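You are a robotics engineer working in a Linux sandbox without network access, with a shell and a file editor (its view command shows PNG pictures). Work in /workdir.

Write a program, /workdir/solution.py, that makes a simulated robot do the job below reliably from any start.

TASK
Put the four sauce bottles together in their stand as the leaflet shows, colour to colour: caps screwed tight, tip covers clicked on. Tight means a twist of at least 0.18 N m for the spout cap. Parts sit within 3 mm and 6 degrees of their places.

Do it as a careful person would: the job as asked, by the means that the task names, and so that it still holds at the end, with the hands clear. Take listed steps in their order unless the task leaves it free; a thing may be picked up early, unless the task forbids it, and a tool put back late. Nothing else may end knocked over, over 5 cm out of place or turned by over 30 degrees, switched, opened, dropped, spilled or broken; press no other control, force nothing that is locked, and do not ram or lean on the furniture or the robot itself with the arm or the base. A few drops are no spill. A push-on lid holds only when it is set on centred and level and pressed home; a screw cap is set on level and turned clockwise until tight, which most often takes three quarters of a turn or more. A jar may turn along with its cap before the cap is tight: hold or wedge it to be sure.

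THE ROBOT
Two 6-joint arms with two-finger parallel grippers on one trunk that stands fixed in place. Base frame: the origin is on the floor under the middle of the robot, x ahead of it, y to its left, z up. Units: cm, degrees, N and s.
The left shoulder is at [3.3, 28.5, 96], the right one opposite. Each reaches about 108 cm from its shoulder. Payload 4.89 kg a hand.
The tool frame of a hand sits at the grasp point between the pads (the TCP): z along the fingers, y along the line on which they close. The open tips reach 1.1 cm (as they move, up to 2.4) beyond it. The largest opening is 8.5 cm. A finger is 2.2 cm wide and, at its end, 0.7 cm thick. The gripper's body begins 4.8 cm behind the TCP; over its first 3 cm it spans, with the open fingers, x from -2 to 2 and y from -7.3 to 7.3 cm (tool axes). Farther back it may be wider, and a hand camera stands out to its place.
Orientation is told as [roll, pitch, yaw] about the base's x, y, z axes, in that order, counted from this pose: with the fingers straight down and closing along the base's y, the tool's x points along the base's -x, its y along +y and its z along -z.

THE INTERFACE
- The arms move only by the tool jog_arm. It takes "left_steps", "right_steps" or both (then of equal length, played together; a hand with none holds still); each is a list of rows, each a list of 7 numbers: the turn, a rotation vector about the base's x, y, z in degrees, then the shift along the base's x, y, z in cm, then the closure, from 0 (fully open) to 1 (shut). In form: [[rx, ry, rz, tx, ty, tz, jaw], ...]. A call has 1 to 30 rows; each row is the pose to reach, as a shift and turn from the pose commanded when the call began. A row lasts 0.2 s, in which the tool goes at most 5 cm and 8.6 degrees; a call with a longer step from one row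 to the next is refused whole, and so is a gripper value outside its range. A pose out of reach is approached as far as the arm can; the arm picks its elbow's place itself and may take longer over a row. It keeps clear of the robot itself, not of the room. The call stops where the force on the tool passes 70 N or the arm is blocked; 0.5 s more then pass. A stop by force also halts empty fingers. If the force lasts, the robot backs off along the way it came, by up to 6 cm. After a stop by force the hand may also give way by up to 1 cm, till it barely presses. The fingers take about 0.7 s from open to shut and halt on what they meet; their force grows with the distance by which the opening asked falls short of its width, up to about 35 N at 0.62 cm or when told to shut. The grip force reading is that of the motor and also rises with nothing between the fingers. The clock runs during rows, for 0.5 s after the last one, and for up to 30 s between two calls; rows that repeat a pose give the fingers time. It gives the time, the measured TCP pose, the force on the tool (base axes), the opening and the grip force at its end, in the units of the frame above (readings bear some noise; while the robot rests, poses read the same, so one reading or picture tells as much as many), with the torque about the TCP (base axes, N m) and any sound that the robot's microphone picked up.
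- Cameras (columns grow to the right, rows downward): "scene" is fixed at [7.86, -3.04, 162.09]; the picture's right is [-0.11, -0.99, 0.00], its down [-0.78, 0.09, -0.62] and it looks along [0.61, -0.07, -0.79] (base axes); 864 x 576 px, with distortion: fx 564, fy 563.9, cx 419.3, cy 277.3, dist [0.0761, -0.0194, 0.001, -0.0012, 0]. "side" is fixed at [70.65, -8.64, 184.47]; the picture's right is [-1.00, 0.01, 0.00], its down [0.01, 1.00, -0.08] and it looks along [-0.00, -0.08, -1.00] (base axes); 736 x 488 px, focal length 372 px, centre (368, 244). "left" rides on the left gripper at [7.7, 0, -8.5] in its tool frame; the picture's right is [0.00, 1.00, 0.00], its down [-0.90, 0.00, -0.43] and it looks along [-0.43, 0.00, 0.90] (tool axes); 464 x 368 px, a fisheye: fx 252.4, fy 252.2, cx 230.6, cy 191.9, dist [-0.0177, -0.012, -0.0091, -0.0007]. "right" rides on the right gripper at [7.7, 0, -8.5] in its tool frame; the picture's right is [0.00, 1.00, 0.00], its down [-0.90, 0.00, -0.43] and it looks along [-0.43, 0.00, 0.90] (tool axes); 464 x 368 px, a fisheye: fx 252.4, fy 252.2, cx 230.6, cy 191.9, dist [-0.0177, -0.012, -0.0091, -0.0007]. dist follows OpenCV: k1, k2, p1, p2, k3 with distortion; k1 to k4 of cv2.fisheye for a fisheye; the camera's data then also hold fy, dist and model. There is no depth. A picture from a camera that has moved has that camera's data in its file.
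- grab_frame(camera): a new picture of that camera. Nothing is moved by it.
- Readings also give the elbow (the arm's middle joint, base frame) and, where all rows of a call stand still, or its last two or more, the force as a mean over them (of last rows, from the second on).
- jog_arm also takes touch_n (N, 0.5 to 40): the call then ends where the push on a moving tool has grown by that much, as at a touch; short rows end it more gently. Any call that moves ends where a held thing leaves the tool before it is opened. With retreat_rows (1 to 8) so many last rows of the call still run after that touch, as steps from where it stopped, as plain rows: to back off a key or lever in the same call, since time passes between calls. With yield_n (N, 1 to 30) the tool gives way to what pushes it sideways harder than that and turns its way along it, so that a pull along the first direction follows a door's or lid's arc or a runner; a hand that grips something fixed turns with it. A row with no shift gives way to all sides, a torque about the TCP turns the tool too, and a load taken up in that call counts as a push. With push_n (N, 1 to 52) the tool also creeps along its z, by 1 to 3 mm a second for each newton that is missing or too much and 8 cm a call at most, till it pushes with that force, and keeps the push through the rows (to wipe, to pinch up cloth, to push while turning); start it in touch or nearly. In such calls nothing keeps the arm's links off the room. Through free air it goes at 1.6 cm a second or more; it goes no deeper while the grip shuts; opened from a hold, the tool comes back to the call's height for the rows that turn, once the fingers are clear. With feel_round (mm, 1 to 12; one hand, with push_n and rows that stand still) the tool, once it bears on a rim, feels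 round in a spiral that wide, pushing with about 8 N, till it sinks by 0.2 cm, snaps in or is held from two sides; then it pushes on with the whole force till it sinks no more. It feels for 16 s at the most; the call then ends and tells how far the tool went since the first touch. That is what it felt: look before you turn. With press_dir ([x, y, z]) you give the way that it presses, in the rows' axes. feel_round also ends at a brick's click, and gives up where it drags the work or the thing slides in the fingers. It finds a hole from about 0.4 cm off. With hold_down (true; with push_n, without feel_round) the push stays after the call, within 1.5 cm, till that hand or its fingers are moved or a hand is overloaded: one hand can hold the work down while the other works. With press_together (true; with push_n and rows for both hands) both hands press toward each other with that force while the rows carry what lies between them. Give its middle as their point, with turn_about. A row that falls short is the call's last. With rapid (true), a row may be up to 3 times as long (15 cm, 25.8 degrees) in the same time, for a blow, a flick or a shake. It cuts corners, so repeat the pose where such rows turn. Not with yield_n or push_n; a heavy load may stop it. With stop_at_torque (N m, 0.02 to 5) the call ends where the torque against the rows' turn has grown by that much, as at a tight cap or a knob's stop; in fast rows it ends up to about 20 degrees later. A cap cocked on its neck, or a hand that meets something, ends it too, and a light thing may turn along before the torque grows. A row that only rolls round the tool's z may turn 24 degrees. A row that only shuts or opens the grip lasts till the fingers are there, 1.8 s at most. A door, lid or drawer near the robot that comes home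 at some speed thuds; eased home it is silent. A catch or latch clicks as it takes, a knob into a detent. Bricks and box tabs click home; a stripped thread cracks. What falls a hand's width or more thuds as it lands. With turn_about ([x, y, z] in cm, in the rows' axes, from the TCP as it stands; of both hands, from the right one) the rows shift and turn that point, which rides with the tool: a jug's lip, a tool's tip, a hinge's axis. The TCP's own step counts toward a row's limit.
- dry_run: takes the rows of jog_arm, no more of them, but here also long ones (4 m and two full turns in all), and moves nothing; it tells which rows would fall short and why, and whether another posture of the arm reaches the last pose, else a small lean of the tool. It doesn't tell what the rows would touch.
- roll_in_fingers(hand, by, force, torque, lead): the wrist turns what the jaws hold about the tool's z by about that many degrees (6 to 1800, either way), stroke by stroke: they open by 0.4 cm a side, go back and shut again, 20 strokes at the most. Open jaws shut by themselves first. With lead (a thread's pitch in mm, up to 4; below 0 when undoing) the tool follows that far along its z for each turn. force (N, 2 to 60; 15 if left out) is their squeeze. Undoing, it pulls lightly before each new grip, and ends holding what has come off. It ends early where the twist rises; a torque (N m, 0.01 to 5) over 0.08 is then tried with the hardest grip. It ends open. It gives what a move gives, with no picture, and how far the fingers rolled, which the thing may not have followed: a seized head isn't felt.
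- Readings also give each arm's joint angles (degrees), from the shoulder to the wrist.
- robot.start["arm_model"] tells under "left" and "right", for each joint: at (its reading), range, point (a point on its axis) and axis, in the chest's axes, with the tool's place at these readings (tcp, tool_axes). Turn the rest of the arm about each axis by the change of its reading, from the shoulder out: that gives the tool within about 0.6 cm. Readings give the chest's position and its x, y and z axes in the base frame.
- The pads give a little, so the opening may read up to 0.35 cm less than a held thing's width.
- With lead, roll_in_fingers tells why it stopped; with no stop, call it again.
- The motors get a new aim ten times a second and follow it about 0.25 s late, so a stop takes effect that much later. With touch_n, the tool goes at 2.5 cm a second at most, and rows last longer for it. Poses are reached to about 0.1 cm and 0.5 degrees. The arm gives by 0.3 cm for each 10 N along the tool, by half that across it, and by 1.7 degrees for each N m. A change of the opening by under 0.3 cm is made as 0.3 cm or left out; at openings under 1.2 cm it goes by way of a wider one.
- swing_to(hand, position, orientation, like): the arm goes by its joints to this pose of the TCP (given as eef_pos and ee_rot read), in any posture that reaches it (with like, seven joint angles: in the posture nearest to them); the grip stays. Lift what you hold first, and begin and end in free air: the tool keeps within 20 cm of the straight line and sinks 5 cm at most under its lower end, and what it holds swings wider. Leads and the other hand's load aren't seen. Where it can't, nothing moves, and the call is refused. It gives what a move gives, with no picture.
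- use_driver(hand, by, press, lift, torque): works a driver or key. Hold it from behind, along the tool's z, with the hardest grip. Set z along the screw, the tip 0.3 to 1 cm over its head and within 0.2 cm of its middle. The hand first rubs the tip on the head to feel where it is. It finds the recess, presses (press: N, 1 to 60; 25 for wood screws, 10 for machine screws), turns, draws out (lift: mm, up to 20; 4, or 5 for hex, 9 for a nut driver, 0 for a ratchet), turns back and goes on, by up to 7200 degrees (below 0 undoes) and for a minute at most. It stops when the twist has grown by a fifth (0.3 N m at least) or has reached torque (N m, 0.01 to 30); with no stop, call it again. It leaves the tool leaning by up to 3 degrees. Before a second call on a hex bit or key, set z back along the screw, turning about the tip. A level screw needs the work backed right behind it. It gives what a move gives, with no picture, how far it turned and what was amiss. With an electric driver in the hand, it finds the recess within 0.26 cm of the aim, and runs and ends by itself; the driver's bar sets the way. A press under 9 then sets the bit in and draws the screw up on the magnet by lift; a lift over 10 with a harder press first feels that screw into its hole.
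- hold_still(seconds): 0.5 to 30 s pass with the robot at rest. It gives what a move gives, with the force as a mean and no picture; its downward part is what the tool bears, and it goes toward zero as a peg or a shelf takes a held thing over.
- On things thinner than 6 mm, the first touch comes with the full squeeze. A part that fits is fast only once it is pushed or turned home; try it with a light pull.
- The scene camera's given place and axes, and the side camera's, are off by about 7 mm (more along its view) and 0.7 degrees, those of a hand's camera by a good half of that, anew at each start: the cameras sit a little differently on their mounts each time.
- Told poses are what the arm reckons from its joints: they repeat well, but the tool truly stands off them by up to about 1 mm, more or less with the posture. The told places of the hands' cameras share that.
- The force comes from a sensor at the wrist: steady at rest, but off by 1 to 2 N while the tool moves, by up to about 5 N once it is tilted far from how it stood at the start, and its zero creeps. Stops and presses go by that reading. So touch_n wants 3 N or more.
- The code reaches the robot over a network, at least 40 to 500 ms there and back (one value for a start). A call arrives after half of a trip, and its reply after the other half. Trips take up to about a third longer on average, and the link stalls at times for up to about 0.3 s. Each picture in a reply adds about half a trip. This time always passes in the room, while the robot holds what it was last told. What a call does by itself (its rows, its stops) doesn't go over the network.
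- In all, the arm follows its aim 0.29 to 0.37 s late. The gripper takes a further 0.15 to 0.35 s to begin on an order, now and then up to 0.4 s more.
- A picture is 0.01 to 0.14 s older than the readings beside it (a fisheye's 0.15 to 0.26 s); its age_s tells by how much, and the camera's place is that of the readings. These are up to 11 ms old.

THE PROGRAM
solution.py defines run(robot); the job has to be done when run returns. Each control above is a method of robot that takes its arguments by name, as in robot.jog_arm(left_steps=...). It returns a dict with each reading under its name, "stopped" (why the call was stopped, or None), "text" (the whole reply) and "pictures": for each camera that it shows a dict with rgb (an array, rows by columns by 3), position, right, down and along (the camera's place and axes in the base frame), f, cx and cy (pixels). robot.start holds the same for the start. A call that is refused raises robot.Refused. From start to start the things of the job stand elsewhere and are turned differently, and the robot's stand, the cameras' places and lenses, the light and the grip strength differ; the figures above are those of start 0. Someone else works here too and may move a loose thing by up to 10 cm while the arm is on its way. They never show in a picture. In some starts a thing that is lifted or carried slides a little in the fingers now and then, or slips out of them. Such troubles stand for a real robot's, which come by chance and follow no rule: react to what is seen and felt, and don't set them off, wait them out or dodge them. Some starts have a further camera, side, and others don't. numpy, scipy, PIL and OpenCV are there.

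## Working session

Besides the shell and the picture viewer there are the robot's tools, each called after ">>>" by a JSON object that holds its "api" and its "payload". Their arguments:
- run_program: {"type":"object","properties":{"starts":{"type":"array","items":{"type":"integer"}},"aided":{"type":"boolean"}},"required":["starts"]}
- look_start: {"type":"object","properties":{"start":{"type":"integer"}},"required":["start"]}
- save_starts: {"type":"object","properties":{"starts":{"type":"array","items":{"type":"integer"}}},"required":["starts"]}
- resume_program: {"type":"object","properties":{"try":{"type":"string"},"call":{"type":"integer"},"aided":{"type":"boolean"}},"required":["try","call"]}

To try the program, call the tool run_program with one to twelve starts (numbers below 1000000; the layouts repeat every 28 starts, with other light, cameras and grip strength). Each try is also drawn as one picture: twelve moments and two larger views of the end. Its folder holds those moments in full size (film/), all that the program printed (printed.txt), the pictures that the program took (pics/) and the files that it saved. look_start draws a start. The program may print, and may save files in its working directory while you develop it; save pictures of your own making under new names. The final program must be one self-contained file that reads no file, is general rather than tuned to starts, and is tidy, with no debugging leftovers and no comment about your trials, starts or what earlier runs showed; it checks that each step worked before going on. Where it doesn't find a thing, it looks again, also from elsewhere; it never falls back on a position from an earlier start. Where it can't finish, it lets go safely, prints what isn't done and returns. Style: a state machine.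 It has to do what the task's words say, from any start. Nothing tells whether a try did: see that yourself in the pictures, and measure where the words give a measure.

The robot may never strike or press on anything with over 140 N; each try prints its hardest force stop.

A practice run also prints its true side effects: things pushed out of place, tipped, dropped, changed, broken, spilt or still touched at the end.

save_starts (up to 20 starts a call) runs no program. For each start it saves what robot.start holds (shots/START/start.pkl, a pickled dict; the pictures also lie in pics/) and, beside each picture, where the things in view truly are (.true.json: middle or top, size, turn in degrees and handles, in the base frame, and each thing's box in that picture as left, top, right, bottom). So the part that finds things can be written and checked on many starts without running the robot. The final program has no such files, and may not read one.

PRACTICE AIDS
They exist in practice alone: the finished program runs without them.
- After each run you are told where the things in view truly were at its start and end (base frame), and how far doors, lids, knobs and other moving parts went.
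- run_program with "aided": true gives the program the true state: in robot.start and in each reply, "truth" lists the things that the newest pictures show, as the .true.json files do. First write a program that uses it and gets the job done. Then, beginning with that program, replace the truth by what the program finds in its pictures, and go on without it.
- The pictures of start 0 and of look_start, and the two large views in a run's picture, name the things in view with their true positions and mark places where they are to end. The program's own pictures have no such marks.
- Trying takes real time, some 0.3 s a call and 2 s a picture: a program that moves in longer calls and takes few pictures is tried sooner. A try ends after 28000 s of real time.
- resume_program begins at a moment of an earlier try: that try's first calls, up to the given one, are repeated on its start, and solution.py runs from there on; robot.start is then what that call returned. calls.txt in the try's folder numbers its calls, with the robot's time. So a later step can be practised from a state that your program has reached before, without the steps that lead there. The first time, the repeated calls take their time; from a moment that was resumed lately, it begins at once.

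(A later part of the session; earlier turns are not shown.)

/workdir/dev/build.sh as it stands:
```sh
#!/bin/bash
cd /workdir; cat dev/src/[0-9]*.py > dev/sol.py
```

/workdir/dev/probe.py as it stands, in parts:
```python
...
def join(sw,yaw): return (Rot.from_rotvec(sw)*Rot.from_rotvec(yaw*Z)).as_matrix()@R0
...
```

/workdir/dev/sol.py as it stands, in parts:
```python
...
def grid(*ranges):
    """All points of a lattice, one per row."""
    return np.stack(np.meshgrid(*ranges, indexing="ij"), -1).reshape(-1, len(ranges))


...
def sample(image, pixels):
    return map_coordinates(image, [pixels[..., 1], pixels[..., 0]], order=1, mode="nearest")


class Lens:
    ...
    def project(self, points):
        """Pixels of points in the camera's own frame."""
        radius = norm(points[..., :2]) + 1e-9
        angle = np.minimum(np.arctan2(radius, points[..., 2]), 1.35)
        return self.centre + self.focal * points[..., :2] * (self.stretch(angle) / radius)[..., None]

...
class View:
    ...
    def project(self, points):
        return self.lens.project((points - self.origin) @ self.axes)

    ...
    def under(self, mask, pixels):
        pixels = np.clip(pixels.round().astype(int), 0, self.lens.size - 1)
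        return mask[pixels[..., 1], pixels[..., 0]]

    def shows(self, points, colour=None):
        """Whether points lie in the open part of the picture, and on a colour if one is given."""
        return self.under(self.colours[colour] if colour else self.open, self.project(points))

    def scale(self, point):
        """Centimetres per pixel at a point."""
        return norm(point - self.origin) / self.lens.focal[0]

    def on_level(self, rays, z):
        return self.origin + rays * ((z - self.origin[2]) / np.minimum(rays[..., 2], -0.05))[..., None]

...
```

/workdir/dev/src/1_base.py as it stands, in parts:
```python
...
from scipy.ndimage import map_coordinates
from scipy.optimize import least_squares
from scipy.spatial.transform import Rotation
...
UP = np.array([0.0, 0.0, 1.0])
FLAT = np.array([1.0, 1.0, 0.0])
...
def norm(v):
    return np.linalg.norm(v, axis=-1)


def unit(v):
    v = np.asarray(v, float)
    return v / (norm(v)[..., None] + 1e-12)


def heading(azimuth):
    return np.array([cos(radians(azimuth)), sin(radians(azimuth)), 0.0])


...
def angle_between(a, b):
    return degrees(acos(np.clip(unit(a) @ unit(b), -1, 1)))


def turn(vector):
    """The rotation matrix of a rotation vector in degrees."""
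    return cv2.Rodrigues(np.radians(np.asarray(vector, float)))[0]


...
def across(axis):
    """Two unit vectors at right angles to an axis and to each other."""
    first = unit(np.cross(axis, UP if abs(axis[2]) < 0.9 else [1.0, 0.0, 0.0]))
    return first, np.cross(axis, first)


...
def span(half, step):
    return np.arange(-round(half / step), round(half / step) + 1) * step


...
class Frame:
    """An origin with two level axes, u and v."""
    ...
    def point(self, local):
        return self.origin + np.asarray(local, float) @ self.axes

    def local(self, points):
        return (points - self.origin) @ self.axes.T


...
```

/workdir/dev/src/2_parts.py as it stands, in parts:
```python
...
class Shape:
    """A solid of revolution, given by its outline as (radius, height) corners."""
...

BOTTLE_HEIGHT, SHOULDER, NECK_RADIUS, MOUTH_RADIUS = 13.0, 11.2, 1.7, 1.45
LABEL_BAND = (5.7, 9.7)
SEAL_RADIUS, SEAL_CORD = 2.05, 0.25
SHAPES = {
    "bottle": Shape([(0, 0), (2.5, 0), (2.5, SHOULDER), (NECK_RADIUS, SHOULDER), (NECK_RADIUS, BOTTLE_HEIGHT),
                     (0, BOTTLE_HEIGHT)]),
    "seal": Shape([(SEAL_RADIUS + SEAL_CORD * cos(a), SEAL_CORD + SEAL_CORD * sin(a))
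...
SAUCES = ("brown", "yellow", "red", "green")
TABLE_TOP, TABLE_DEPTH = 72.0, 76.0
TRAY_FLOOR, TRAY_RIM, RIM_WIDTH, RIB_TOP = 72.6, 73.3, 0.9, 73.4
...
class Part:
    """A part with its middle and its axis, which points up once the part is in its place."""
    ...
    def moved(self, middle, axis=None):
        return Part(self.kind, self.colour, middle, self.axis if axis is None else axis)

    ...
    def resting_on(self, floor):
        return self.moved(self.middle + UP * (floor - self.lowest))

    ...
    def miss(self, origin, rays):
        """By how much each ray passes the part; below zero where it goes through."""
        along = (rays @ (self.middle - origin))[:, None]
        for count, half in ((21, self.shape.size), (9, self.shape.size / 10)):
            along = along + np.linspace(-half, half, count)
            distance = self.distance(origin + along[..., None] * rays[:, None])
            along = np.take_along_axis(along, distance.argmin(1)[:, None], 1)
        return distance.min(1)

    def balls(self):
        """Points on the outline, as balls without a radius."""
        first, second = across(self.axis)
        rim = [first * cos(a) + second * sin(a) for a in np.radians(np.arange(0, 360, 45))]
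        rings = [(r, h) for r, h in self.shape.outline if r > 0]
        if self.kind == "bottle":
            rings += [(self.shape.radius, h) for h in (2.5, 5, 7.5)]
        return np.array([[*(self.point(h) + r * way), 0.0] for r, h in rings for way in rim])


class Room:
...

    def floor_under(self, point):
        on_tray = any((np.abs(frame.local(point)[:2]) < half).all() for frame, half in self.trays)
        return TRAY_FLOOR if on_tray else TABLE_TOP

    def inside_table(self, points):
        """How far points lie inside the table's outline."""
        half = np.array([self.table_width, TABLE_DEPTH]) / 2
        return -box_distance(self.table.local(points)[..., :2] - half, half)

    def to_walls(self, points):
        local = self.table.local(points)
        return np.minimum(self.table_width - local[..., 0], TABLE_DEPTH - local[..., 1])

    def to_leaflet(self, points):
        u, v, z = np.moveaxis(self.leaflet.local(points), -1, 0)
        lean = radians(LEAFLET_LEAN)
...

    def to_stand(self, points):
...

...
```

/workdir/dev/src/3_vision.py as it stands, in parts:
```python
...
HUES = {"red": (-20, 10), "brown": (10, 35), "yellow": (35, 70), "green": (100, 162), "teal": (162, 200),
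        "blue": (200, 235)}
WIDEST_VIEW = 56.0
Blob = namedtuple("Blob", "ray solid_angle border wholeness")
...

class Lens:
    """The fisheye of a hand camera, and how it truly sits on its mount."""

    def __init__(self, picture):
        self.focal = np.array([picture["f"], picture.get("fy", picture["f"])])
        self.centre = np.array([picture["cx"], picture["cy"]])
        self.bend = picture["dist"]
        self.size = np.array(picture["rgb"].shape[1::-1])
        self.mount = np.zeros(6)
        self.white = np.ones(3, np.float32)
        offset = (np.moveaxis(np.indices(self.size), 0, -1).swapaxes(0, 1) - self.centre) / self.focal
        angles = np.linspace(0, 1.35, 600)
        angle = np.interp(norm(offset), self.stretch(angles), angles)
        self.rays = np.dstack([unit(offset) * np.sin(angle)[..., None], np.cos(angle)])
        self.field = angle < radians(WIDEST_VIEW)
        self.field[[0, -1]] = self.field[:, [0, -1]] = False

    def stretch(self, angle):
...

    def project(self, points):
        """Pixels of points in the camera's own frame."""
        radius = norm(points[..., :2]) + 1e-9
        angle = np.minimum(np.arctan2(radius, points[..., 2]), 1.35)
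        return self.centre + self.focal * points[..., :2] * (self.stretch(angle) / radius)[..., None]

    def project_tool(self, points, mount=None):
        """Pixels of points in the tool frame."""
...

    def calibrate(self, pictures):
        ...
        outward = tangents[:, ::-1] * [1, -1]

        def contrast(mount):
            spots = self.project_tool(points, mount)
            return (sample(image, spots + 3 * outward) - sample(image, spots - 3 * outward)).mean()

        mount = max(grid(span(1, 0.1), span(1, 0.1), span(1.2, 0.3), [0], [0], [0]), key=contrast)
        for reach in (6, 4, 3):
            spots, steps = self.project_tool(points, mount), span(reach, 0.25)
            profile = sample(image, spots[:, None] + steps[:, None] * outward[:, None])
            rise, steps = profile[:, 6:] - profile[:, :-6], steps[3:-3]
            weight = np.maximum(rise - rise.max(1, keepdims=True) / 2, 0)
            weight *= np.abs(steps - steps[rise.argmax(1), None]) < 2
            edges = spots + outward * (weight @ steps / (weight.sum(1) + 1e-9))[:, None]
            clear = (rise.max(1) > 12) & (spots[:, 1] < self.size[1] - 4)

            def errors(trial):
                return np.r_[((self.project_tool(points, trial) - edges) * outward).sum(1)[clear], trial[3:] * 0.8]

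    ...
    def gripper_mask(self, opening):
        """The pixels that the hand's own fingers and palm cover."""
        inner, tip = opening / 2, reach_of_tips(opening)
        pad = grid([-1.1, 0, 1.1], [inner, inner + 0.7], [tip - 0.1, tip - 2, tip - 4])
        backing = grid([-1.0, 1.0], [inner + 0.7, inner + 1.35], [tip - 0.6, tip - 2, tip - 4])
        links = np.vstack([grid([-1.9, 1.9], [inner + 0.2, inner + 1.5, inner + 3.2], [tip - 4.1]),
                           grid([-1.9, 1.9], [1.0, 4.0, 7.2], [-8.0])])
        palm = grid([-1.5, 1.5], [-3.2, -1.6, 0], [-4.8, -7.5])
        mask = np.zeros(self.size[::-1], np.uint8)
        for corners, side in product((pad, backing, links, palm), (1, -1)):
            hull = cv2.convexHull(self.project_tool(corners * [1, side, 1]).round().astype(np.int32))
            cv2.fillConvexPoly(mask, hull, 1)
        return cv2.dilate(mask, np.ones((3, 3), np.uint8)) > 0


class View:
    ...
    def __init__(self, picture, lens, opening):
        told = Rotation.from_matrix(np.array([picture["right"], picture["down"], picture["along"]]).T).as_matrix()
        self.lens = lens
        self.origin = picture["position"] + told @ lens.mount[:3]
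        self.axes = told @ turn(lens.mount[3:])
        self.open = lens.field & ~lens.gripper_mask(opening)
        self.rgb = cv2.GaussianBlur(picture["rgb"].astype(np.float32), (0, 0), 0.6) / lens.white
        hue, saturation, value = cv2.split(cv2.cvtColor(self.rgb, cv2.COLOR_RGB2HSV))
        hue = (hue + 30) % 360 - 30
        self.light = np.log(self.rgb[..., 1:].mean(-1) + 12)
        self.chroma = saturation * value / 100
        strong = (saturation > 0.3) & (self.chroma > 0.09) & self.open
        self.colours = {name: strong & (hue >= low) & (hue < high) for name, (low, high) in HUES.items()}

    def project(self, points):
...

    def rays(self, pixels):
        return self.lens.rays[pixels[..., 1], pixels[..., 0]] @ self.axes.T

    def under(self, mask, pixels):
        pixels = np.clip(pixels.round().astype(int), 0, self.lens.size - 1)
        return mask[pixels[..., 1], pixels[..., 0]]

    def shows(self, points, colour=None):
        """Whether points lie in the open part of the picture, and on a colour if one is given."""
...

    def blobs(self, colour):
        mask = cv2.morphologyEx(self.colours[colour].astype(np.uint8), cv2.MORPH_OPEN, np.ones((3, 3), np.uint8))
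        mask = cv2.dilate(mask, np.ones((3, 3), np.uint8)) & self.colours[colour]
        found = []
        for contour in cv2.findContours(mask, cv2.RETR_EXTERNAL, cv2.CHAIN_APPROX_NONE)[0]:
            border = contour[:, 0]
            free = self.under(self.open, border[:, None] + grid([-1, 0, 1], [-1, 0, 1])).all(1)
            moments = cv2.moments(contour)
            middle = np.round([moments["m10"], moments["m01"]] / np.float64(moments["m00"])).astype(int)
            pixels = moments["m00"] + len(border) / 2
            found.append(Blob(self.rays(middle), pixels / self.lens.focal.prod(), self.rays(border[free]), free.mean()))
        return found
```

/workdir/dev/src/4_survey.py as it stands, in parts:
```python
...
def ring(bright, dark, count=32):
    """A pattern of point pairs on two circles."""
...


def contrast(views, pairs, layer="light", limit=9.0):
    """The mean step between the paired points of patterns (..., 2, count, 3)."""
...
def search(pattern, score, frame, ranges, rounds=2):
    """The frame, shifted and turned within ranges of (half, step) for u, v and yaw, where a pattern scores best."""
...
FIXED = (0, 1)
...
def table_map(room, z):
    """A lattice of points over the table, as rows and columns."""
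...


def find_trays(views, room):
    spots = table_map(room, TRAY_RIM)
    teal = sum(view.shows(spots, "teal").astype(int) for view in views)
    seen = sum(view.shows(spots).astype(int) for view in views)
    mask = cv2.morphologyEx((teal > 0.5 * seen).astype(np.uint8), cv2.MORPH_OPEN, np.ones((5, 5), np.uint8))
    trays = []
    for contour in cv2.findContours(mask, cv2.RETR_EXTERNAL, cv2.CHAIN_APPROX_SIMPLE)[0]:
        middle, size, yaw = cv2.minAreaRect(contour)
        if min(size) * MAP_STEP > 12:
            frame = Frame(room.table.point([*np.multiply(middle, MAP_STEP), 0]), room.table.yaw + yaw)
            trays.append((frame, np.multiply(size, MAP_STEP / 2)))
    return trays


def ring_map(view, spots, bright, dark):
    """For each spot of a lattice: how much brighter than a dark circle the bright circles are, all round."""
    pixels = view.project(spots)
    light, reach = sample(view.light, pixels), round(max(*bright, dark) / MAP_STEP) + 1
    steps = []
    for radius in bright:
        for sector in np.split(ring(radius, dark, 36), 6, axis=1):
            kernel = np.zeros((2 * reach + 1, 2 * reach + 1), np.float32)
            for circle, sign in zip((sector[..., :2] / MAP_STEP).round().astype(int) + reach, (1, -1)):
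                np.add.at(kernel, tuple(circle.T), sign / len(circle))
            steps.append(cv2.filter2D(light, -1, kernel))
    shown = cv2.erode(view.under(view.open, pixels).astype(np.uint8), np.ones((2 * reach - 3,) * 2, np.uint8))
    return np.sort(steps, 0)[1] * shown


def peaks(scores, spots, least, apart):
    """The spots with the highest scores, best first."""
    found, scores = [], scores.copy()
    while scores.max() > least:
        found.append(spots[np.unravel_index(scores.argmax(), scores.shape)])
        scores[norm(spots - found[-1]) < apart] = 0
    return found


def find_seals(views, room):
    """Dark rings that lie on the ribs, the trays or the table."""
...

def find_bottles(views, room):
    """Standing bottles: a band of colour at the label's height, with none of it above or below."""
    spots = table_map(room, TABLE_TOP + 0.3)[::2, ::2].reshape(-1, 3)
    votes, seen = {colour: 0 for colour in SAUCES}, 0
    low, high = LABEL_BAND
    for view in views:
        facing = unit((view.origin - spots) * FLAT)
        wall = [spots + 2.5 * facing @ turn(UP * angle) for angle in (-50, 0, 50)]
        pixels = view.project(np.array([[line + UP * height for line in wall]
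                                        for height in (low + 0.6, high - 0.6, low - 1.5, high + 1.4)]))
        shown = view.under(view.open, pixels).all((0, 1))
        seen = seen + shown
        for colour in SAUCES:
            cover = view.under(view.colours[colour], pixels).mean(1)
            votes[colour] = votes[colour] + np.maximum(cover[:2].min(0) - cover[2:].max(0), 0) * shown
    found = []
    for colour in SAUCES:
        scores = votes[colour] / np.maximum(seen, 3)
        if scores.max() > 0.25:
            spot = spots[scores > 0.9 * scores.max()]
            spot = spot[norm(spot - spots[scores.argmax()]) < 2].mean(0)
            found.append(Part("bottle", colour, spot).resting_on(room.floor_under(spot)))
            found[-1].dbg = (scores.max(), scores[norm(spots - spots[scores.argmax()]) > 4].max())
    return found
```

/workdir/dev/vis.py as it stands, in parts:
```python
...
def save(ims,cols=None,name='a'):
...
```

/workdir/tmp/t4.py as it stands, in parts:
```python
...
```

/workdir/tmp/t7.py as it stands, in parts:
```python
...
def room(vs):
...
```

```bash
cd /workdir; python - <<'E'
p='dev/src/4_survey.py'; s=open(p).read()
s=s[:s.index('def find_bottles')]
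s=s.replace('''    while scores.max() > least:
''','''    while scores.max() > least and len(found) < 25:
''')
s+='''def bottle_wall(view, foot, heights):
    """Pixels of the side of a standing bottle that faces a camera, a row for each height; None if not in view."""
    facing = unit((view.origin - foot) * FLAT)
    rim = np.array([foot + BOTTLE_RADIUS * facing @ turn(UP * angle) for angle in span(56, 14)])
    pixels = view.project(np.array([rim + UP * height for height in heights]))
    steep = angle_between(view.origin - foot - UP * LABEL_BAND[1], UP) < 10
    return None if steep or not view.under(view.open, pixels).all() else pixels


def label_evidence(views, foot):
    """How much darker than its body the label of a bottle that stands here is, and how well each colour covers it."""
    steps, covers = [], [np.zeros(4)]
    for view in views:
        pixels = bottle_wall(view, foot, (LABEL_BAND[0] + 0.8, LABEL_BAND[1] - 0.8, 3.0, 4.2, 11.0))
        if pixels is not None:
            pale = np.log(sample(view.rgb.min(-1), pixels) + 12).mean(1)
            steps.append(np.clip(min(pale[2:4].mean(), pale[4]) - pale[:2].mean(), 0, 0.4))
            covers.append([view.under(view.colours[colour], pixels[:2]).mean() for colour in SAUCES])
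    return sum(steps) / max(len(steps), 2), np.sort(covers, 0)[-2:].mean(0)


def find_bottles(views, room):
    """Bottles that stand outside the stand: a dark mouth in a white ring, with a label below."""
    feet = table_map(room, TABLE_TOP)
    feet[..., 2] = room.floor_under(feet)
    rings = np.array([ring_map(view, feet + UP * BOTTLE_HEIGHT, (NECK_RADIUS,), 1.15) for view in views])
    scores = rings.clip(0, 0.3).sum(0) / np.maximum((rings != 0).sum(0), 2.5) * (room.to_stand(feet) > 2)
    likely = []
    for foot in peaks(scores, feet, 0.04, 2.5):
        step, cover = label_evidence(views, foot)
        likely.append((scores[norm(feet - foot) == 0][0] * step * 10 * (cover + 0.1), foot))
    if not likely:
        return []
    fitness = np.array([fitness for fitness, _ in likely])
    return [Part("bottle", SAUCES[colour], likely[n][1] + UP * BOTTLE_HEIGHT / 2)
            for n, colour in zip(*linear_sum_assignment(np.sqrt(fitness), maximize=True)) if fitness[n, colour] > 0.02]
'''
open(p,'w').write(s)
p='dev/src/1_base.py'; s=open(p).read()
s=s.replace('import least_squares','import least_squares, linear_sum_assignment')
open(p,'w').write(s)
p='dev/src/2_parts.py'; s=open(p).read()
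s=s.replace('''BOTTLE_HEIGHT, SHOULDER, NECK_RADIUS, MOUTH_RADIUS = 13.0, 11.2, 1.7, 1.45''','''BOTTLE_RADIUS, BOTTLE_HEIGHT, SHOULDER, NECK_RADIUS, MOUTH_RADIUS = 2.5, 13.0, 11.2, 1.7, 1.45''')
s=s.replace('''Shape([(0, 0), (2.5, 0), (2.5, SHOULDER), (NECK_RADIUS, SHOULDER), (NECK_RADIUS, BOTTLE_HEIGHT),
                     (0, BOTTLE_HEIGHT)]),''','''Shape([(0, 0), (BOTTLE_RADIUS, 0), (BOTTLE_RADIUS, SHOULDER), (NECK_RADIUS, SHOULDER),
                     (NECK_RADIUS, BOTTLE_HEIGHT), (0, BOTTLE_HEIGHT)]),''')
s=s.replace('''        """By how much each ray passes the part; below zero where it goes through."""
''','''        """By how much each ray passes the part's coloured surface; below zero where it meets it."""
        if self.kind == "bottle":
            return self.miss_label(origin, rays)
''')
s=s.replace('''    def balls(self):
''','''    def miss_label(self, origin, rays):
        offset, rise = origin - self.point(np.mean(LABEL_BAND)), rays @ self.axis
        sideways = rays - rise[:, None] * self.axis
        slope = norm(sideways) + 1e-9
        nearest = -(sideways @ offset) / slope ** 2
        radius = norm(offset - (offset @ self.axis) * self.axis + nearest[:, None] * sideways)
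        entry = nearest - np.sqrt(np.maximum(BOTTLE_RADIUS ** 2 - radius ** 2, 0.05)) / slope
        beyond = (np.abs(offset @ self.axis + entry * rise) - np.ptp(LABEL_BAND) / 2) * slope
        return np.maximum(radius - BOTTLE_RADIUS, beyond)

    def balls(self):
''')
s=s.replace('''    def floor_under(self, point):
        on_tray = any((np.abs(frame.local(point)[:2]) < half).all() for frame, half in self.trays)
        return TRAY_FLOOR if on_tray else TABLE_TOP
''','''    def floor_under(self, points):
        on_tray = sum((np.abs(frame.local(points)[..., :2]) < half).all(-1) for frame, half in self.trays)
        return TABLE_TOP + (TRAY_FLOOR - TABLE_TOP) * (on_tray > 0)
''')
s=s.rstrip()+'''

    def to_things(self, points, skip=()):
        """The distance to walls, leaflet, stand and parts, less a margin for what is known only roughly."""
        nearest = np.minimum(np.minimum(self.to_walls(points), self.to_leaflet(points)) - 0.4, self.to_stand(points))
        for part in self.parts:
            near = norm(points - part.middle) < part.shape.size + 8
            if part not in skip and near.any():
                nearest[near] = np.minimum(nearest[near], part.distance(points[near]))
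        return nearest

    def hides(self, eye, point, skip=()):
        """Whether the leaflet, the stand or a bottle with its parts is in the line of sight to a point."""
        small = [part for part in self.loose if part.kind != "bottle"]
        line = np.linspace(eye, point + unit(eye - point), 80)
        return bool((np.minimum(self.to_things(line, [*skip, *small]), 9)[self.to_walls(line) > 1] < 0.3).any())
'''
open(p,'w').write(s)
E
cat > dev/src/5_fits.py <<'E'


# ----------------------------------------------------------- finding things by their colours

# For each kind: the tilts at which it comes to rest, the height of the middle of its outline over
# its base, and the least and the most area of that outline.
RESTS = {"bottle": (0, 90), "valve": (0, 135, 180), "cap": (0, 90, 121), "cover": (90, 0, 180)}
BULK = {"bottle": 7.7, "valve": 0.7, "cap": 1.8, "cover": 0.9}
AREAS = {"bottle": (12.0, 27.0), "valve": (3.5, 14.0), "cap": (9.0, 25.0), "cover": (1.2, 4.5)}
LYING_HEIGHT = {"bottle": 3.8, "valve": 0.8, "cap": 2.0, "cover": 0.7}

Fit = namedtuple("Fit", "part cost error")


def sightings(view, room, kind, colour):
    """Spots where a picture shows a blob of a part's colour and size that no known tall thing explains."""
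    spots = []
    for blob in view.blobs(colour):
        spot = view.on_level(blob.ray, TABLE_TOP + LYING_HEIGHT[kind])
        spot = view.on_level(blob.ray, room.floor_under(spot) + LYING_HEIGHT[kind])
        least, most = AREAS[kind]
        if (least < blob.solid_angle * norm(spot - view.origin) ** 2 < most and blob.wholeness > 0.75
                and room.inside_table(spot) > 0 and not room.hides(view.origin, spot)):
            spots.append(spot)
    return spots


def find_parts(views, room, kind, colour, count):
    """Up to count loose parts of a kind and colour, the ones that are seen best."""
    spots = [(spot, 1 / view.scale(spot)) for view in views for spot in sightings(view, room, kind, colour)]
    found = []
    while spots and len(found) < count:
        places, weights = map(np.array, zip(*spots))
        near = norm(places[:, None] - places) < 1.5
        group = near[(near @ weights).argmax()]
        spot = np.average(places[group], 0, weights[group])
        spots = [entry for entry in spots if norm(entry[0] - spot) > 2.5]
        if not any(other.colour == colour and other.distance(spot[None])[0] < 0.3 for other in room.parts):
            fit = fit_resting(Part(kind, colour, spot), spot, views, room)
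            if fit and fit.error < 1.2:
                found.append(fit.part)
    return found


def outlines(part, spot, views, slack):
    """For each picture that shows a part's colour about a spot: the rays along the border of that colour."""
    sights = []
    reach = (3.4 if part.kind == "bottle" else hypot(part.shape.radius, part.shape.height - BULK[part.kind])) + slack
    for view in views:
        way, distance = unit(spot - view.origin), norm(spot - view.origin)
        blobs = [blob for blob in view.blobs(part.colour) if len(blob.border) > 8
                 and (norm(blob.border - way) * distance < reach).mean() > 0.3]
        if blobs:
            blob = max(blobs, key=lambda blob: blob.solid_angle)
            rays = blob.border[norm(blob.border - way) * distance < reach]
            sights.append((view, rays[::len(rays) // 60 + 1]))
    return sights


def adjust(part, sights, expectation, rounds=20):
    """Shift and tilt a part until its outline runs along the rays, within what is expected of it."""
    first, second = across(part.axis)

    def trial(change):
        return part.moved(part.middle + change[:3], part.axis + change[3] * first + change[4] * second)

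    def misses(candidate):
        return [candidate.miss(view.origin, rays) / view.scale(part.middle) for view, rays in sights]

    def errors(change):
        candidate = trial(change - 1)
        weighted = [np.arcsinh(miss) * 10 / sqrt(max(len(miss), 25)) for miss in misses(candidate)]
        return np.concatenate(weighted + [expectation(candidate)])

    result = least_squares(errors, np.ones(5), loss="soft_l1", diff_step=3e-3, max_nfev=rounds, ftol=1e-3,
                           x_scale=[1, 1, 1, 0.4, 0.4])
    fitted = trial(result.x - 1)
    return Fit(fitted, result.cost, np.minimum(np.abs(np.concatenate(misses(fitted))), 4).mean())


def fit_resting(part, spot, views, room, slack=0.8):
    """The pose of a part that rests on the table or a tray about a spot; None if no picture shows it."""
    views = sorted((view for view in views if view.shows(spot) and not room.hides(view.origin, spot, [part])),
                   key=lambda view: view.scale(spot))
    sights = outlines(part, spot, views[:3], slack)
    if not sights:
        return None
    floor, fits = room.floor_under(spot), []
    for tilt in RESTS[part.kind]:
        def at_rest(candidate, tilt=radians(tilt)):
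            axis = sin(tilt) * unit(candidate.axis * FLAT) + cos(tilt) * UP
            return np.r_[(candidate.lowest - floor) / 0.08, (candidate.axis - axis) / 0.025]

        guesses = []
        for azimuth in range(0, 360, 20) if tilt % 180 else (0,):
            axis = sin(radians(tilt)) * heading(azimuth) + cos(radians(tilt)) * UP
            guess = part.moved(spot + axis * (part.shape.height / 2 - BULK[part.kind]), axis).resting_on(floor)
            guesses.append((sum(np.abs(guess.miss(view.origin, rays)).mean() for view, rays in sights), guess))
        best = min(guesses, key=lambda entry: entry[0])[1]
        fits.append(adjust(best, sights, at_rest))
        if tilt == 90:
            fits.append(adjust(fits[-1].part.moved(fits[-1].part.middle, -fits[-1].part.axis), sights, at_rest))
    global DBG; DBG = fits
    return min(fits, key=lambda fit: fit.cost)


def fit_expected(part, views, shift, tilt, slack=0.8):
    """The pose of a part that is expected at a place, give or take a shift (x, y, z) and a tilt; None if not seen."""
    sights = outlines(part, part.point(BULK[part.kind]), views, slack)
    if not sights:
        return None
    return adjust(part, sights, lambda candidate: np.r_[(candidate.middle - part.middle) / shift,
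                                                        (candidate.axis - part.axis) / radians(tilt)])


def fit_ring(views, centre, edges, reach):
    """The centre of level circular edges, each (radius, 1 if brighter outside else -1), and their contrast."""
    gap = max(0.08, 1.2 * min(view.scale(centre) for view in views))
    pattern = np.concatenate([ring(radius + side * gap, radius - side * gap) for radius, side in edges], 1)
    frame, score = search(pattern, lambda pairs: contrast(views, pairs, limit=0.6), Frame(centre, 0),
                          [(reach, gap), (reach, gap), FIXED])
    return frame.origin, score


MOUTH_EDGES = ((MOUTH_RADIUS, 1),)
SEAL_EDGES = ((SEAL_RADIUS + SEAL_CORD, 1), (SEAL_RADIUS - SEAL_CORD, -1))
E
dev/build.sh; cat > tmp/t8.py <<'E'
import sys; sys.path.insert(0,'/workdir/tmp')
from t7 import *
KN=dict(bottle='bottle',seal='seal',valve='valve',cap='cap',cover='cover')
def tax(t):
    a=np.radians(t['tilt']); return np.sin(a)*S.heading(t['yaw']-90)+np.cos(a)*S.UP
for s in range(28,38):
    vs,T,O=views(s); r=room(vs); t=time.time()
    r.loose=S.find_bottles(vs,r)+S.find_seals(vs,r); t1=time.time()
    for kind,cols,n in(('valve',['blue'],4),('cap',S.SAUCES,1),('cover',S.SAUCES,1)):
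        for c in cols: r.loose+=S.find_parts(vs,r,kind,c,n)
    out=[]
    for p in r.loose:
        c=[t for t in T if t['name'].endswith(p.kind)]; c=min(c,key=lambda t:S.norm(p.middle-t['centre'])) if c else None
        d=S.norm(p.middle-c['centre']) if c else 99
        out.append(f"{p.kind[:2]}{p.colour[0]}:"+(f"{d:.1f}/{S.angle_between(p.axis,tax(c)):.0f}" if d<4 else f"?{p.tilt:.0f}"))
    print(s,len(r.loose),' '.join(out),round(t1-t,1),round(time.time()-t1,1))
E
python tmp/t8.py
```

```text
28 20 bor:0.2/0 bog:0.3/0 boy:0.5/0 bob:0.3/0 seb:0.1/0 seb:0.1/0 seb:0.1/0 seb:0.2/0 vab:0.5/6 vab:0.3/2 vab:0.4/1 vab:0.5/1 cab:1.7/149 cay:0.4/1 car:?89 cag:?1 cob:0.8/91 coy:?90 cor:?90 cog:?90 3.4 1.8
29 19 boy:0.3/0 bob:0.6/0 bor:0.4/0 bog:0.6/0 seb:0.1/0 seb:0.1/0 seb:0.2/0 seb:0.1/0 vab:0.4/0 vab:0.4/2 vab:0.4/1 vab:0.4/136 cab:2.4/48 cay:0.4/0 car:?90 cag:?0 coy:?90 cor:?90 cog:?90 3.3 1.5
30 20 bog:0.5/0 bob:0.5/0 bor:0.4/0 boy:0.6/0 seb:0.2/0 seb:0.3/0 seb:0.2/0 seb:0.2/0 vab:0.4/1 vab:0.3/1 vab:0.5/137 vab:0.3/1 cab:0.4/101 cay:0.4/90 car:?90 cag:?0 cob:0.9/88 coy:?89 cor:?90 cog:?1 3.4 1.8
31 20 bor:0.4/0 boy:0.4/0 bob:0.1/0 bog:0.5/0 seb:0.3/0 seb:0.3/0 seb:0.5/0 seb:0.4/0 vab:0.3/2 vab:0.3/16 vab:0.3/1 vab:0.4/1 cab:0.4/78 cay:0.4/90 car:?1 cag:?1 cob:0.3/90 coy:?90 cor:?90 cog:?2 3.3 1.7
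32 19 boy:0.5/0 bob:0.2/0 bog:0.3/0 bor:0.2/0 seb:0.4/0 seb:0.6/0 seb:0.5/0 seb:0.4/0 vab:0.1/1 vab:0.3/1 vab:0.2/1 vab:0.3/1 cay:0.3/0 car:?91 cag:?1 cob:0.7/89 coy:?90 cor:?90 cog:?180 3.3 2.0
33 19 bor:0.2/0 boy:0.4/0 bob:0.3/0 bog:0.6/0 seb:0.2/0 seb:0.2/0 seb:0.2/0 seb:0.1/0 vab:0.3/3 vab:0.3/1 vab:0.3/3 vab:0.3/1 cay:0.2/90 car:?0 cag:?0 cob:0.3/92 coy:?90 cor:?90 cog:3.7/88 3.4 1.6
34 20 bog:0.2/0 boy:0.3/0 bob:0.2/0 bor:0.2/0 seb:0.1/0 seb:0.1/0 seb:0.2/0 seb:0.2/0 vab:0.2/1 vab:0.2/3 vab:0.2/0 vab:0.2/0 cab:1.8/90 cay:0.3/95 car:?1 cag:?1 cob:0.4/93 coy:?90 cor:?90 cog:?1 3.4 1.7
35 20 bob:0.2/0 bor:0.0/0 bog:0.7/0 boy:0.5/0 seb:0.4/0 seb:0.5/0 seb:0.1/0 seb:0.5/0 vab:0.3/1 vab:0.4/2 vab:0.2/1 vab:0.3/2 cab:1.5/90 cay:0.4/90 car:?89 cag:?1 cob:0.3/87 coy:?90 cor:?1 cog:?177 3.3 1.6
36 20 boy:0.5/0 bor:0.4/0 bob:0.6/0 bog:0.6/0 seb:0.2/0 seb:0.2/0 seb:0.2/0 seb:0.4/0 vab:0.3/1 vab:0.3/5 vab:0.1/1 vab:0.3/4 cab:1.9/66 cay:0.3/90 car:?91 cag:?0 cob:0.7/106 coy:?90 cor:?91 cog:?178 3.4 1.9
37 20 boy:0.5/0 bog:0.5/0 bob:0.3/0 bor:0.7/0 seb:0.2/0 seb:0.2/0 seb:0.3/0 seb:0.3/0 vab:0.2/0 vab:0.3/1 vab:0.2/0 vab:0.3/2 cab:0.6/113 cay:0.3/89 car:?0 cag:?1 cob:0.6/94 coy:?90 cor:?90 cog:?1 3.3 1.6
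```

```bash
cd /workdir; cat > tmp/t9.py <<'E'
import sys; sys.path.insert(0,'/workdir/tmp')
from t7 import *
def show(v):
    im=(v.rgb*0.8).clip(0,255).astype('u1'); im[~v.open]//=3
    for c,k in dict(red=(255,0,0),brown=(200,100,0),yellow=(255,255,0),green=(0,255,0),blue=(0,100,255)).items(): im[v.colours[c]]=k
    return im
out=[]
for s in (28,29,32,33,35,36):
    vs,T,O=views(s); row=[];row2=[]
    for nm in('spout cap','tip cover'):
        t=[t for t in T if t['name']==nm][0]; print(s,t['centre'],t['yaw'],t['tilt']); c=np.array(t['centre'])
        vv=sorted([v for v in vs if v.shows(c)],key=lambda v:v.scale(c))[:3]
        for v in vv:
            x,y=v.project(c); r=26 if nm=='spout cap' else 13; k=110/(2*r)
            M=np.array([[k,0,55-k*x],[0,k,55-k*y]])
            a=cv2.warpAffine(v.rgb,M,(110,110),flags=cv2.INTER_CUBIC).clip(0,255).astype('u1'); b=cv2.warpAffine(show(v),M,(110,110),flags=cv2.INTER_NEAREST)
            e=v.project(c+3*S.heading(t['yaw']-90))@M[:,:2].T+M[:,2]; cv2.line(b,(55,55),tuple(e.astype(int)),(255,0,255),1)
            row+=[a,b]
    out.append(np.hstack(row))
save(out,1)
E
python tmp/t9.py
```

```text
28 [100.8, -42.3, 73.7] -49.0 121
28 [70.1, -36.2, 72.7] 132.0 90
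29 [88.6, 14.4, 73.7] -78.0 121
29 [83.9, -24.8, 72.7] -28.0 90
32 [91.0, -45.3, 73.7] -156.0 121
32 [84.8, -3.7, 72.7] 68.0 90
33 [105.9, -22.2, 75.3] -45.0 0
33 [76.0, -32.8, 72.7] 53.0 90
35 [98.9, -15.2, 75.3] -45.0 0
35 [66.7, -12.7, 72.7] 74.0 90
36 [89.9, -48.8, 73.7] -146.0 121
36 [97.0, -36.5, 72.7] -112.0 90
```

View /workdir/tmp/a.png

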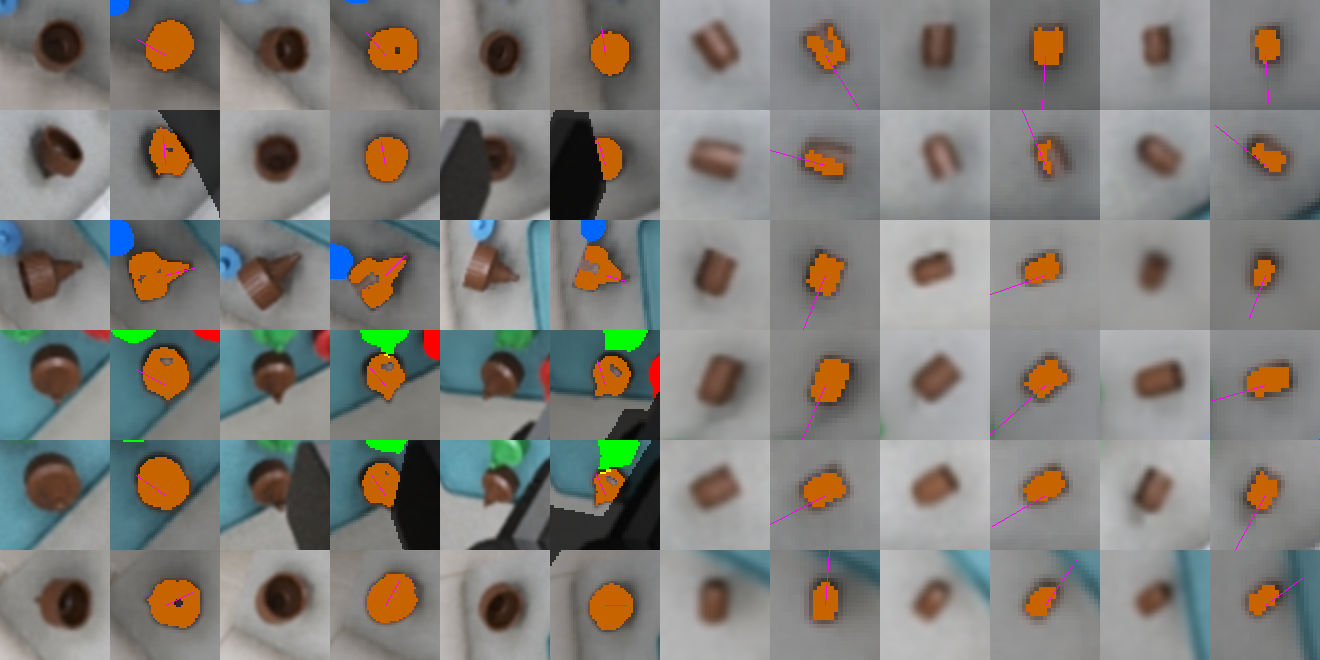

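```bash
cd /workdir; cat > tmp/t9.py <<'E'
import sys; sys.path.insert(0,'/workdir/tmp')
from t7 import *
def tax(t):
    a=np.radians(t['tilt']); return np.sin(a)*S.heading(t['yaw']-90)+np.cos(a)*S.UP
for s in (30,33):
    vs,T,O=views(s); r=room(vs)
    for k,c,i in(('cap','yellow',1),('cap','brown',0),('cover','brown',0),('valve','blue',0)):
        t=[t for t in T if t['name'].endswith(k)][i]
        P=S.find_parts(vs,r,k,c,1); print(s,k,c,t['centre'],t['yaw'],t['tilt'],tax(t))
        for f in S.DBG: print('    ',f.part.middle,f.part.axis,round(f.cost,1),round(f.error,2))
E
python tmp/t9.py
```

```text
30 cap yellow [104.1, -25.1, 74.2] 170.0 90 [0.17 0.98 0.  ]
     [105.69 -25.55  75.17] [-0.07  0.03  1.  ] 76.4 0.93
     [106.61 -25.23  74.23] [ 0.95  0.31 -0.03] 77.8 1.0
     [104.03 -25.39  74.01] [-0.98  0.18  0.  ] 36.8 0.5
     [106.56 -25.79  73.61] [ 0.87 -0.08 -0.49] 76.1 0.97
30 cap brown [108.4, -17.8, 73.7] 134.0 121 [ 0.62  0.6  -0.52]
     [109.99 -17.65  74.76] [0.01 0.01 1.  ] 148.5 1.74
     [109.92 -18.49  74.2 ] [ 0.81 -0.59  0.  ] 139.9 1.64
     [108.72 -16.9   74.43] [0.01 1.   0.07] 137.1 1.6
     [107.99 -17.88  73.69] [-0.76 -0.1  -0.65] 107.8 1.18
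30 cover brown [71.8, -6.8, 72.7] -63.0 90 [-0.89 -0.45  0.  ]
     [72.15 -7.43 72.25] [-0.35  0.94  0.  ] 56.1 0.93
     [72.18 -7.5  72.3 ] [ 0.43 -0.91 -0.  ] 53.3 0.9
     [71.94 -6.95 72.92] [-0.01 -0.    1.  ] 62.1 1.07
     [71.89 -6.93 72.87] [ 0.02  0.   -1.  ] 63.1 1.08
30 valve blue [66.0, -7.7, 73.0] 59.0 0 [0. 0. 1.]
     [65.99 -7.96 72.65] [-0.01  0.01  1.  ] 20.1 0.3
     [66.1  -7.97 72.28] [ 0.62 -0.   -0.78] 58.1 0.58
     [65.99 -7.96 72.11] [ 0.01 -0.02 -1.  ] 25.9 0.29
33 cap yellow [105.0, -48.3, 74.2] 162.0 90 [0.31 0.95 0.  ]
     [106.43 -48.67  75.25] [-0.03  0.08  1.  ] 71.5 0.83
     [107.58 -49.18  74.13] [ 0.92 -0.38 -0.03] 67.9 0.87
     [104.83 -48.21  74.05] [-0.95  0.31 -0.  ] 34.2 0.47
     [107.37 -48.76  73.58] [ 0.86 -0.16 -0.48] 66.4 0.84
33 cap brown [105.9, -22.2, 75.3] -45.0 0 [0. 0. 1.]
     [56.12 16.29 75.45] [-0.02  0.01  1.  ] 161.7 2.55
     [57.1  16.25 74.99] [ 0.18 -0.98  0.02] 144.4 2.3
     [59.51 14.77 75.38] [0.49 0.86 0.1 ] 140.8 2.2
     [56.84 17.68 74.46] [ 0.46  0.69 -0.56] 152.3 2.37
33 cover brown [76.0, -32.8, 72.7] 53.0 90 [ 0.8 -0.6  0. ]
     [ 76.02 -32.45  72.65] [-0.56 -0.83 -0.  ] 63.1 0.98
     [ 76.07 -32.42  72.65] [0.64 0.77 0.  ] 61.2 0.95
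     [ 75.84 -32.68  72.91] [-0.01  0.03  1.  ] 55.6 0.84
     [ 75.82 -32.68  72.85] [ 0.01 -0.03 -1.  ] 56.2 0.85
33 valve blue [96.8, -55.5, 73.0] 78.0 0 [0. 0. 1.]
     [ 97.13 -37.72  73.55] [-0.05  0.01  1.  ] 32.1 0.44
     [ 97.32 -37.75  73.18] [ 0.65 -0.25 -0.71] 38.9 0.48
     [ 97.17 -37.72  72.99] [ 0.05 -0.01 -1.  ] 36.6 0.42
```

```bash
cd /workdir; python - <<'E'
p='dev/src/3_vision.py'; s=open(p).read()
s=s.replace('''class Lens:
''','''def steepest(layers, spots, outward, reach):
    """Near each spot, along its outward direction: the place of the steepest edge, and that edge's step."""
    steps = span(reach, 0.25)
    profile = np.dstack([sample(layer, spots[:, None] + steps[:, None] * outward[:, None]) for layer in layers])
    rise, steps = profile[:, 6:] - profile[:, :-6], steps[3:-3]
    rise = norm(rise) if len(layers) > 1 else rise[..., 0]
    weight = np.maximum(rise - rise.max(1, keepdims=True) / 2, 0) * (np.abs(steps - steps[rise.argmax(1), None]) < 2)
    return spots + outward * (weight @ steps / (weight.sum(1) + 1e-9))[:, None], rise.max(1)


class Lens:
''')
a=s.index('        offset = (np.moveaxis(np.indices'); b=s.index('        self.field[[0, -1]]')
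s=s[:a]+'''        pixels = np.dstack(np.meshgrid(*map(np.arange, self.size)))
        self.field = self.rays(pixels)[..., 2] > cos(radians(WIDEST_VIEW))
'''+s[b:]
s=s.replace('''    def project(self, points):
        """Pixels of points in the camera's own frame."""
''','''    def rays(self, pixels):
        offset, angles = (pixels - self.centre) / self.focal, np.linspace(0, 1.35, 400)
        angle = np.interp(norm(offset), self.stretch(angles), angles)[..., None]
        return np.concatenate([unit(offset) * np.sin(angle), np.cos(angle)], -1)

    def project(self, points):
        """Pixels of points in the camera's own frame."""
''')
a=s.index('            spots, steps = self.project_tool'); b=s.index('            def errors(trial)')
s=s[:a]+'''            edges, steps = steepest([image], self.project_tool(points, mount), outward, reach)
            clear = (steps > 12) & (edges[:, 1] < self.size[1] - 4)

'''+s[b:]
s=s.replace("return self.lens.rays[pixels[..., 1], pixels[..., 0]] @ self.axes.T","return self.lens.rays(pixels) @ self.axes.T")
s=s.replace('''        strong = (saturation > 0.3) & (self.chroma > 0.09) & self.open
        self.colours = {name: strong & (hue >= low) & (hue < high) for name, (low, high) in HUES.items()}
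''','''        self.colours, self.known_blobs = {}, {}
        for name, (low, high) in HUES.items():
            tinted = (hue >= low) & (hue < high) & self.open & (saturation > 0.16) & (self.chroma > 0.04)
            strong = morph(tinted & (saturation > 0.3) & (self.chroma > 0.09), cv2.MORPH_OPEN, 2)
            self.colours[name] = morph(strong, cv2.MORPH_DILATE, 5) & tinted
''')
a=s.index('    def blobs(self')
s=s[:a]+'''    def blobs(self, colour):
        if colour not in self.known_blobs:
            mask = morph(morph(self.colours[colour], cv2.MORPH_CLOSE, 3), cv2.MORPH_OPEN, 3)
            contours = cv2.findContours(mask.astype(np.uint8), cv2.RETR_EXTERNAL, cv2.CHAIN_APPROX_NONE)[0]
            self.known_blobs[colour] = [self.blob(contour[:, 0]) for contour in contours]
        return self.known_blobs[colour]

    def blob(self, border):
        free = self.under(self.open, border[:, None] + grid([-1, 0, 1], [-1, 0, 1])).all(1)
        outward = unit(np.roll(border, -2, 0) - np.roll(border, 2, 0))[:, ::-1] * [-1, 1]
        border = steepest(np.moveaxis(self.rgb, -1, 0), border + 0.3 * outward, outward, 3)[0]
        moments = cv2.moments(border.astype(np.float32))
        middle = np.array([moments["m10"], moments["m01"]]) / max(moments["m00"], 1e-6)
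        return Blob(self.rays(middle), moments["m00"] / self.lens.focal.prod(), self.rays(border[free]), free.mean())
'''
s=s.replace('''def steepest(''','''def morph(mask, operation, size):
    return cv2.morphologyEx(mask.astype(np.uint8), operation, np.ones((size, size), np.uint8)) > 0


def steepest(''')
s=s.replace("return cv2.dilate(mask, np.ones((3, 3), np.uint8)) > 0","return morph(mask, cv2.MORPH_DILATE, 3)")
open(p,'w').write(s)
p='dev/src/4_survey.py'; s=open(p).read()
s=s.replace("cv2.erode(view.under(view.open, pixels).astype(np.uint8), np.ones((2 * reach - 3,) * 2, np.uint8))","morph(view.under(view.open, pixels), cv2.MORPH_ERODE, 2 * reach - 3)")
s=s.replace("cv2.morphologyEx((teal > 0.5 * seen).astype(np.uint8), cv2.MORPH_OPEN, np.ones((5, 5), np.uint8))","morph(teal > 0.5 * seen, cv2.MORPH_OPEN, 5).astype(np.uint8)")
open(p,'w').write(s)
p='tmp/t8.py'; s=open(p).read()
s=s.replace("S.heading(t['yaw']-90)","S.heading(t['yaw']-(0 if t['tilt']==90 and 'cap' in t['name'] else 90))")
open(p,'w').write(s)
E
dev/build.sh; python tmp/t8.py | sed 's/seb:[^ ]* //g'; python tmp/t4.py | sed 's/array//g; s/np.float64//g; s/[()]//g' | cut -c1-200
```

```text
28 20 bor:0.2/0 bog:0.3/0 boy:0.5/0 bob:0.4/0 vab:0.4/1 vab:0.4/3 vab:0.4/179 vab:0.4/1 cab:0.6/75 cay:0.4/0 car:?89 cag:?2 cob:0.4/1 coy:?90 cor:?90 cog:?90 3.5 1.8
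29 20 boy:0.3/0 bob:0.5/0 bog:0.5/0 bor:0.3/0 vab:0.3/1 vab:0.5/2 vab:0.3/0 vab:0.3/2 cab:1.8/100 cay:0.5/1 car:?90 cag:?0 cob:0.5/2 coy:?90 cor:?90 cog:?90 3.2 1.5
30 20 bog:0.5/0 bob:0.5/0 bor:0.4/0 boy:0.6/0 vab:0.4/0 vab:0.3/1 vab:0.3/1 vab:0.3/1 cab:0.5/112 cay:0.3/1 car:?91 cag:?0 cob:0.7/4 coy:?90 cor:?90 cog:?89 3.3 1.8
31 20 bor:0.2/0 boy:0.4/0 bob:0.1/0 bog:0.5/0 vab:0.3/0 vab:0.3/16 vab:0.3/1 vab:0.3/0 cab:0.3/75 cay:0.4/1 car:?1 cag:?0 cob:0.3/1 coy:?90 cor:?90 cog:?90 3.3 1.8
32 20 boy:0.4/0 bob:0.1/0 bog:0.3/0 bor:0.2/0 vab:0.3/1 vab:0.2/0 vab:0.2/4 vab:0.3/0 cab:0.4/11 cay:0.2/1 car:?90 cag:?0 cob:0.2/0 coy:?90 cor:?90 cog:?90 3.4 1.7
33 20 bor:0.2/0 boy:0.3/0 bob:0.2/0 bog:0.4/0 vab:0.2/1 vab:0.2/0 vab:0.2/1 vab:0.3/1 cab:0.2/1 cay:0.2/0 car:?2 cag:?0 cob:0.5/180 coy:?90 cor:?90 cog:3.7/177 3.4 1.6
34 20 bog:0.2/0 boy:0.4/0 bob:0.2/0 bor:0.2/0 vab:0.1/1 vab:0.1/0 vab:0.1/1 vab:0.1/1 cab:0.1/0 cay:0.2/2 car:?1 cag:?0 cob:0.3/1 coy:?90 cor:?90 cog:?91 3.5 1.7
35 20 bor:0.1/0 bob:0.4/0 bog:0.7/0 boy:0.5/0 vab:0.3/1 vab:0.3/0 vab:0.2/1 vab:0.3/0 cab:0.3/1 cay:0.4/0 car:?90 cag:?2 cob:0.3/2 coy:?90 cor:?90 cog:?90 3.4 1.7
36 20 boy:0.6/0 bor:0.4/0 bob:0.4/0 bog:0.5/0 vab:0.3/3 vab:0.2/0 vab:0.2/1 vab:0.1/0 cab:0.6/117 cay:0.3/1 car:?91 cag:?1 cob:0.4/3 coy:?90 cor:?90 cog:?90 3.4 1.7
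37 20 boy:0.5/0 bob:0.3/0 bog:0.6/0 bor:0.7/0 vab:0.3/0 vab:0.3/0 vab:0.2/0 vab:0.2/1 cab:0.5/109 cay:0.3/0 car:?0 cag:?0 cob:0.2/0 coy:?90 cor:?90 cog:?91 3.4 1.8
28 [0.1  0.16] 0.3 byrg [0.35 1.   1.   1.  ] table [-43.74 -21.94] -45.07 96.0 leaf [ 1.49 22.13] 1.9 [[28.59,  0.67], -0.1, [30.2, 23.4], [-28.91,   0.74], -0.1, [30.2, 23.2]]
29 [0.12 0.07] 0.4 byrg [0.65 1.   1.   1.  ] table [-44.02 -22.32] -44.96 96.0 leaf [ 1.81 24.89] -2.0 [[28.06,  3.14], 0.0, [30. , 23.4], [-29.04,   0.6 ], 0.0, [23.2, 30.2]]
30 [-0.07  0.04] 0.4 byrg [0.75 1.   1.   1.  ] table [-43.8  -21.98] -45.28 96.17 leaf [ 2.59 20.29] 1.2 [[-29.1 ,   0.64], 0.5, [23.13, 30.05], [27.78, -0.68], 2.3, [23.5 , 29.99]]
31 [0.16 0.05] 0.1 byrg [0.2 1.  1.  1. ] table [-43.87 -21.92] -44.95 96.0 leaf [-5.74 21.98] -11.4 [[-28.99,   0.89], 0.1, [30., 23.], [28.41,  0.75], 0.1, [30. , 23.4]]
32 [-0.15  0.01] 0.4 byrg [0.45 1.   1.   1.  ] table [-43.6  -22.17] -44.97 96.5 leaf [-4.11 23.72] -7.5 [[-28.81,   0.94], 0.0, [29.8, 22.8], [28.89,  0.67], 0.0, [30. , 23.4]]
33 [0.07 0.01] -0.1 byrg [0.6 1.  1.  1. ] table [-43.97 -22.2 ] -44.73 96.33 leaf [-4.08 22.58] -5.2 [[-29.18,   0.87], 0.3, [30., 23.], [28.52,  0.74], 0.3, [29.6, 23.2]]
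34 [-0.01 -0.08] -0.1 byrg [0.2 1.  1.  1. ] table [-44.3  -21.75] -45.08 96.67 leaf [ 1.5  25.04] -1.6 [[28.63,  0.75], -0.1, [30. , 23.4], [-29.17,   0.83], -0.1, [23., 30.]]
35 [-0.02  0.03] -0.1 byrg [0.5 1.  1.  1. ] table [-43.96 -22.02] -45.11 96.25 leaf [-3.49 22.77] 0.4 [[28.65,  0.66], -1.0, [30.28, 23.27], [-29.02,   0.75], -0.1, [30., 23.]]
36 [-0.05 -0.01] 0.2 byrg [0.3 1.  1.  1. ] table [-43.57 -22.43] -44.8 96.42 leaf [ 1.06 24.47] -2.3 [[-28.95,   0.72], 0.2, [29.8, 23. ], [28.65,  0.62], 0.2, [30. , 23.4]]
37 [0.07 0.01] -0.1 byrg [0.85 1.   1.   1.  ] table [-44.   -22.06] -45.08 96.25 leaf [-2.03 21.85] -0.1 [[26.92,  1.03], 2.6, [23.34, 29.95], [-29.17,   0.72], -0.1, [29.6, 22.8]]
```

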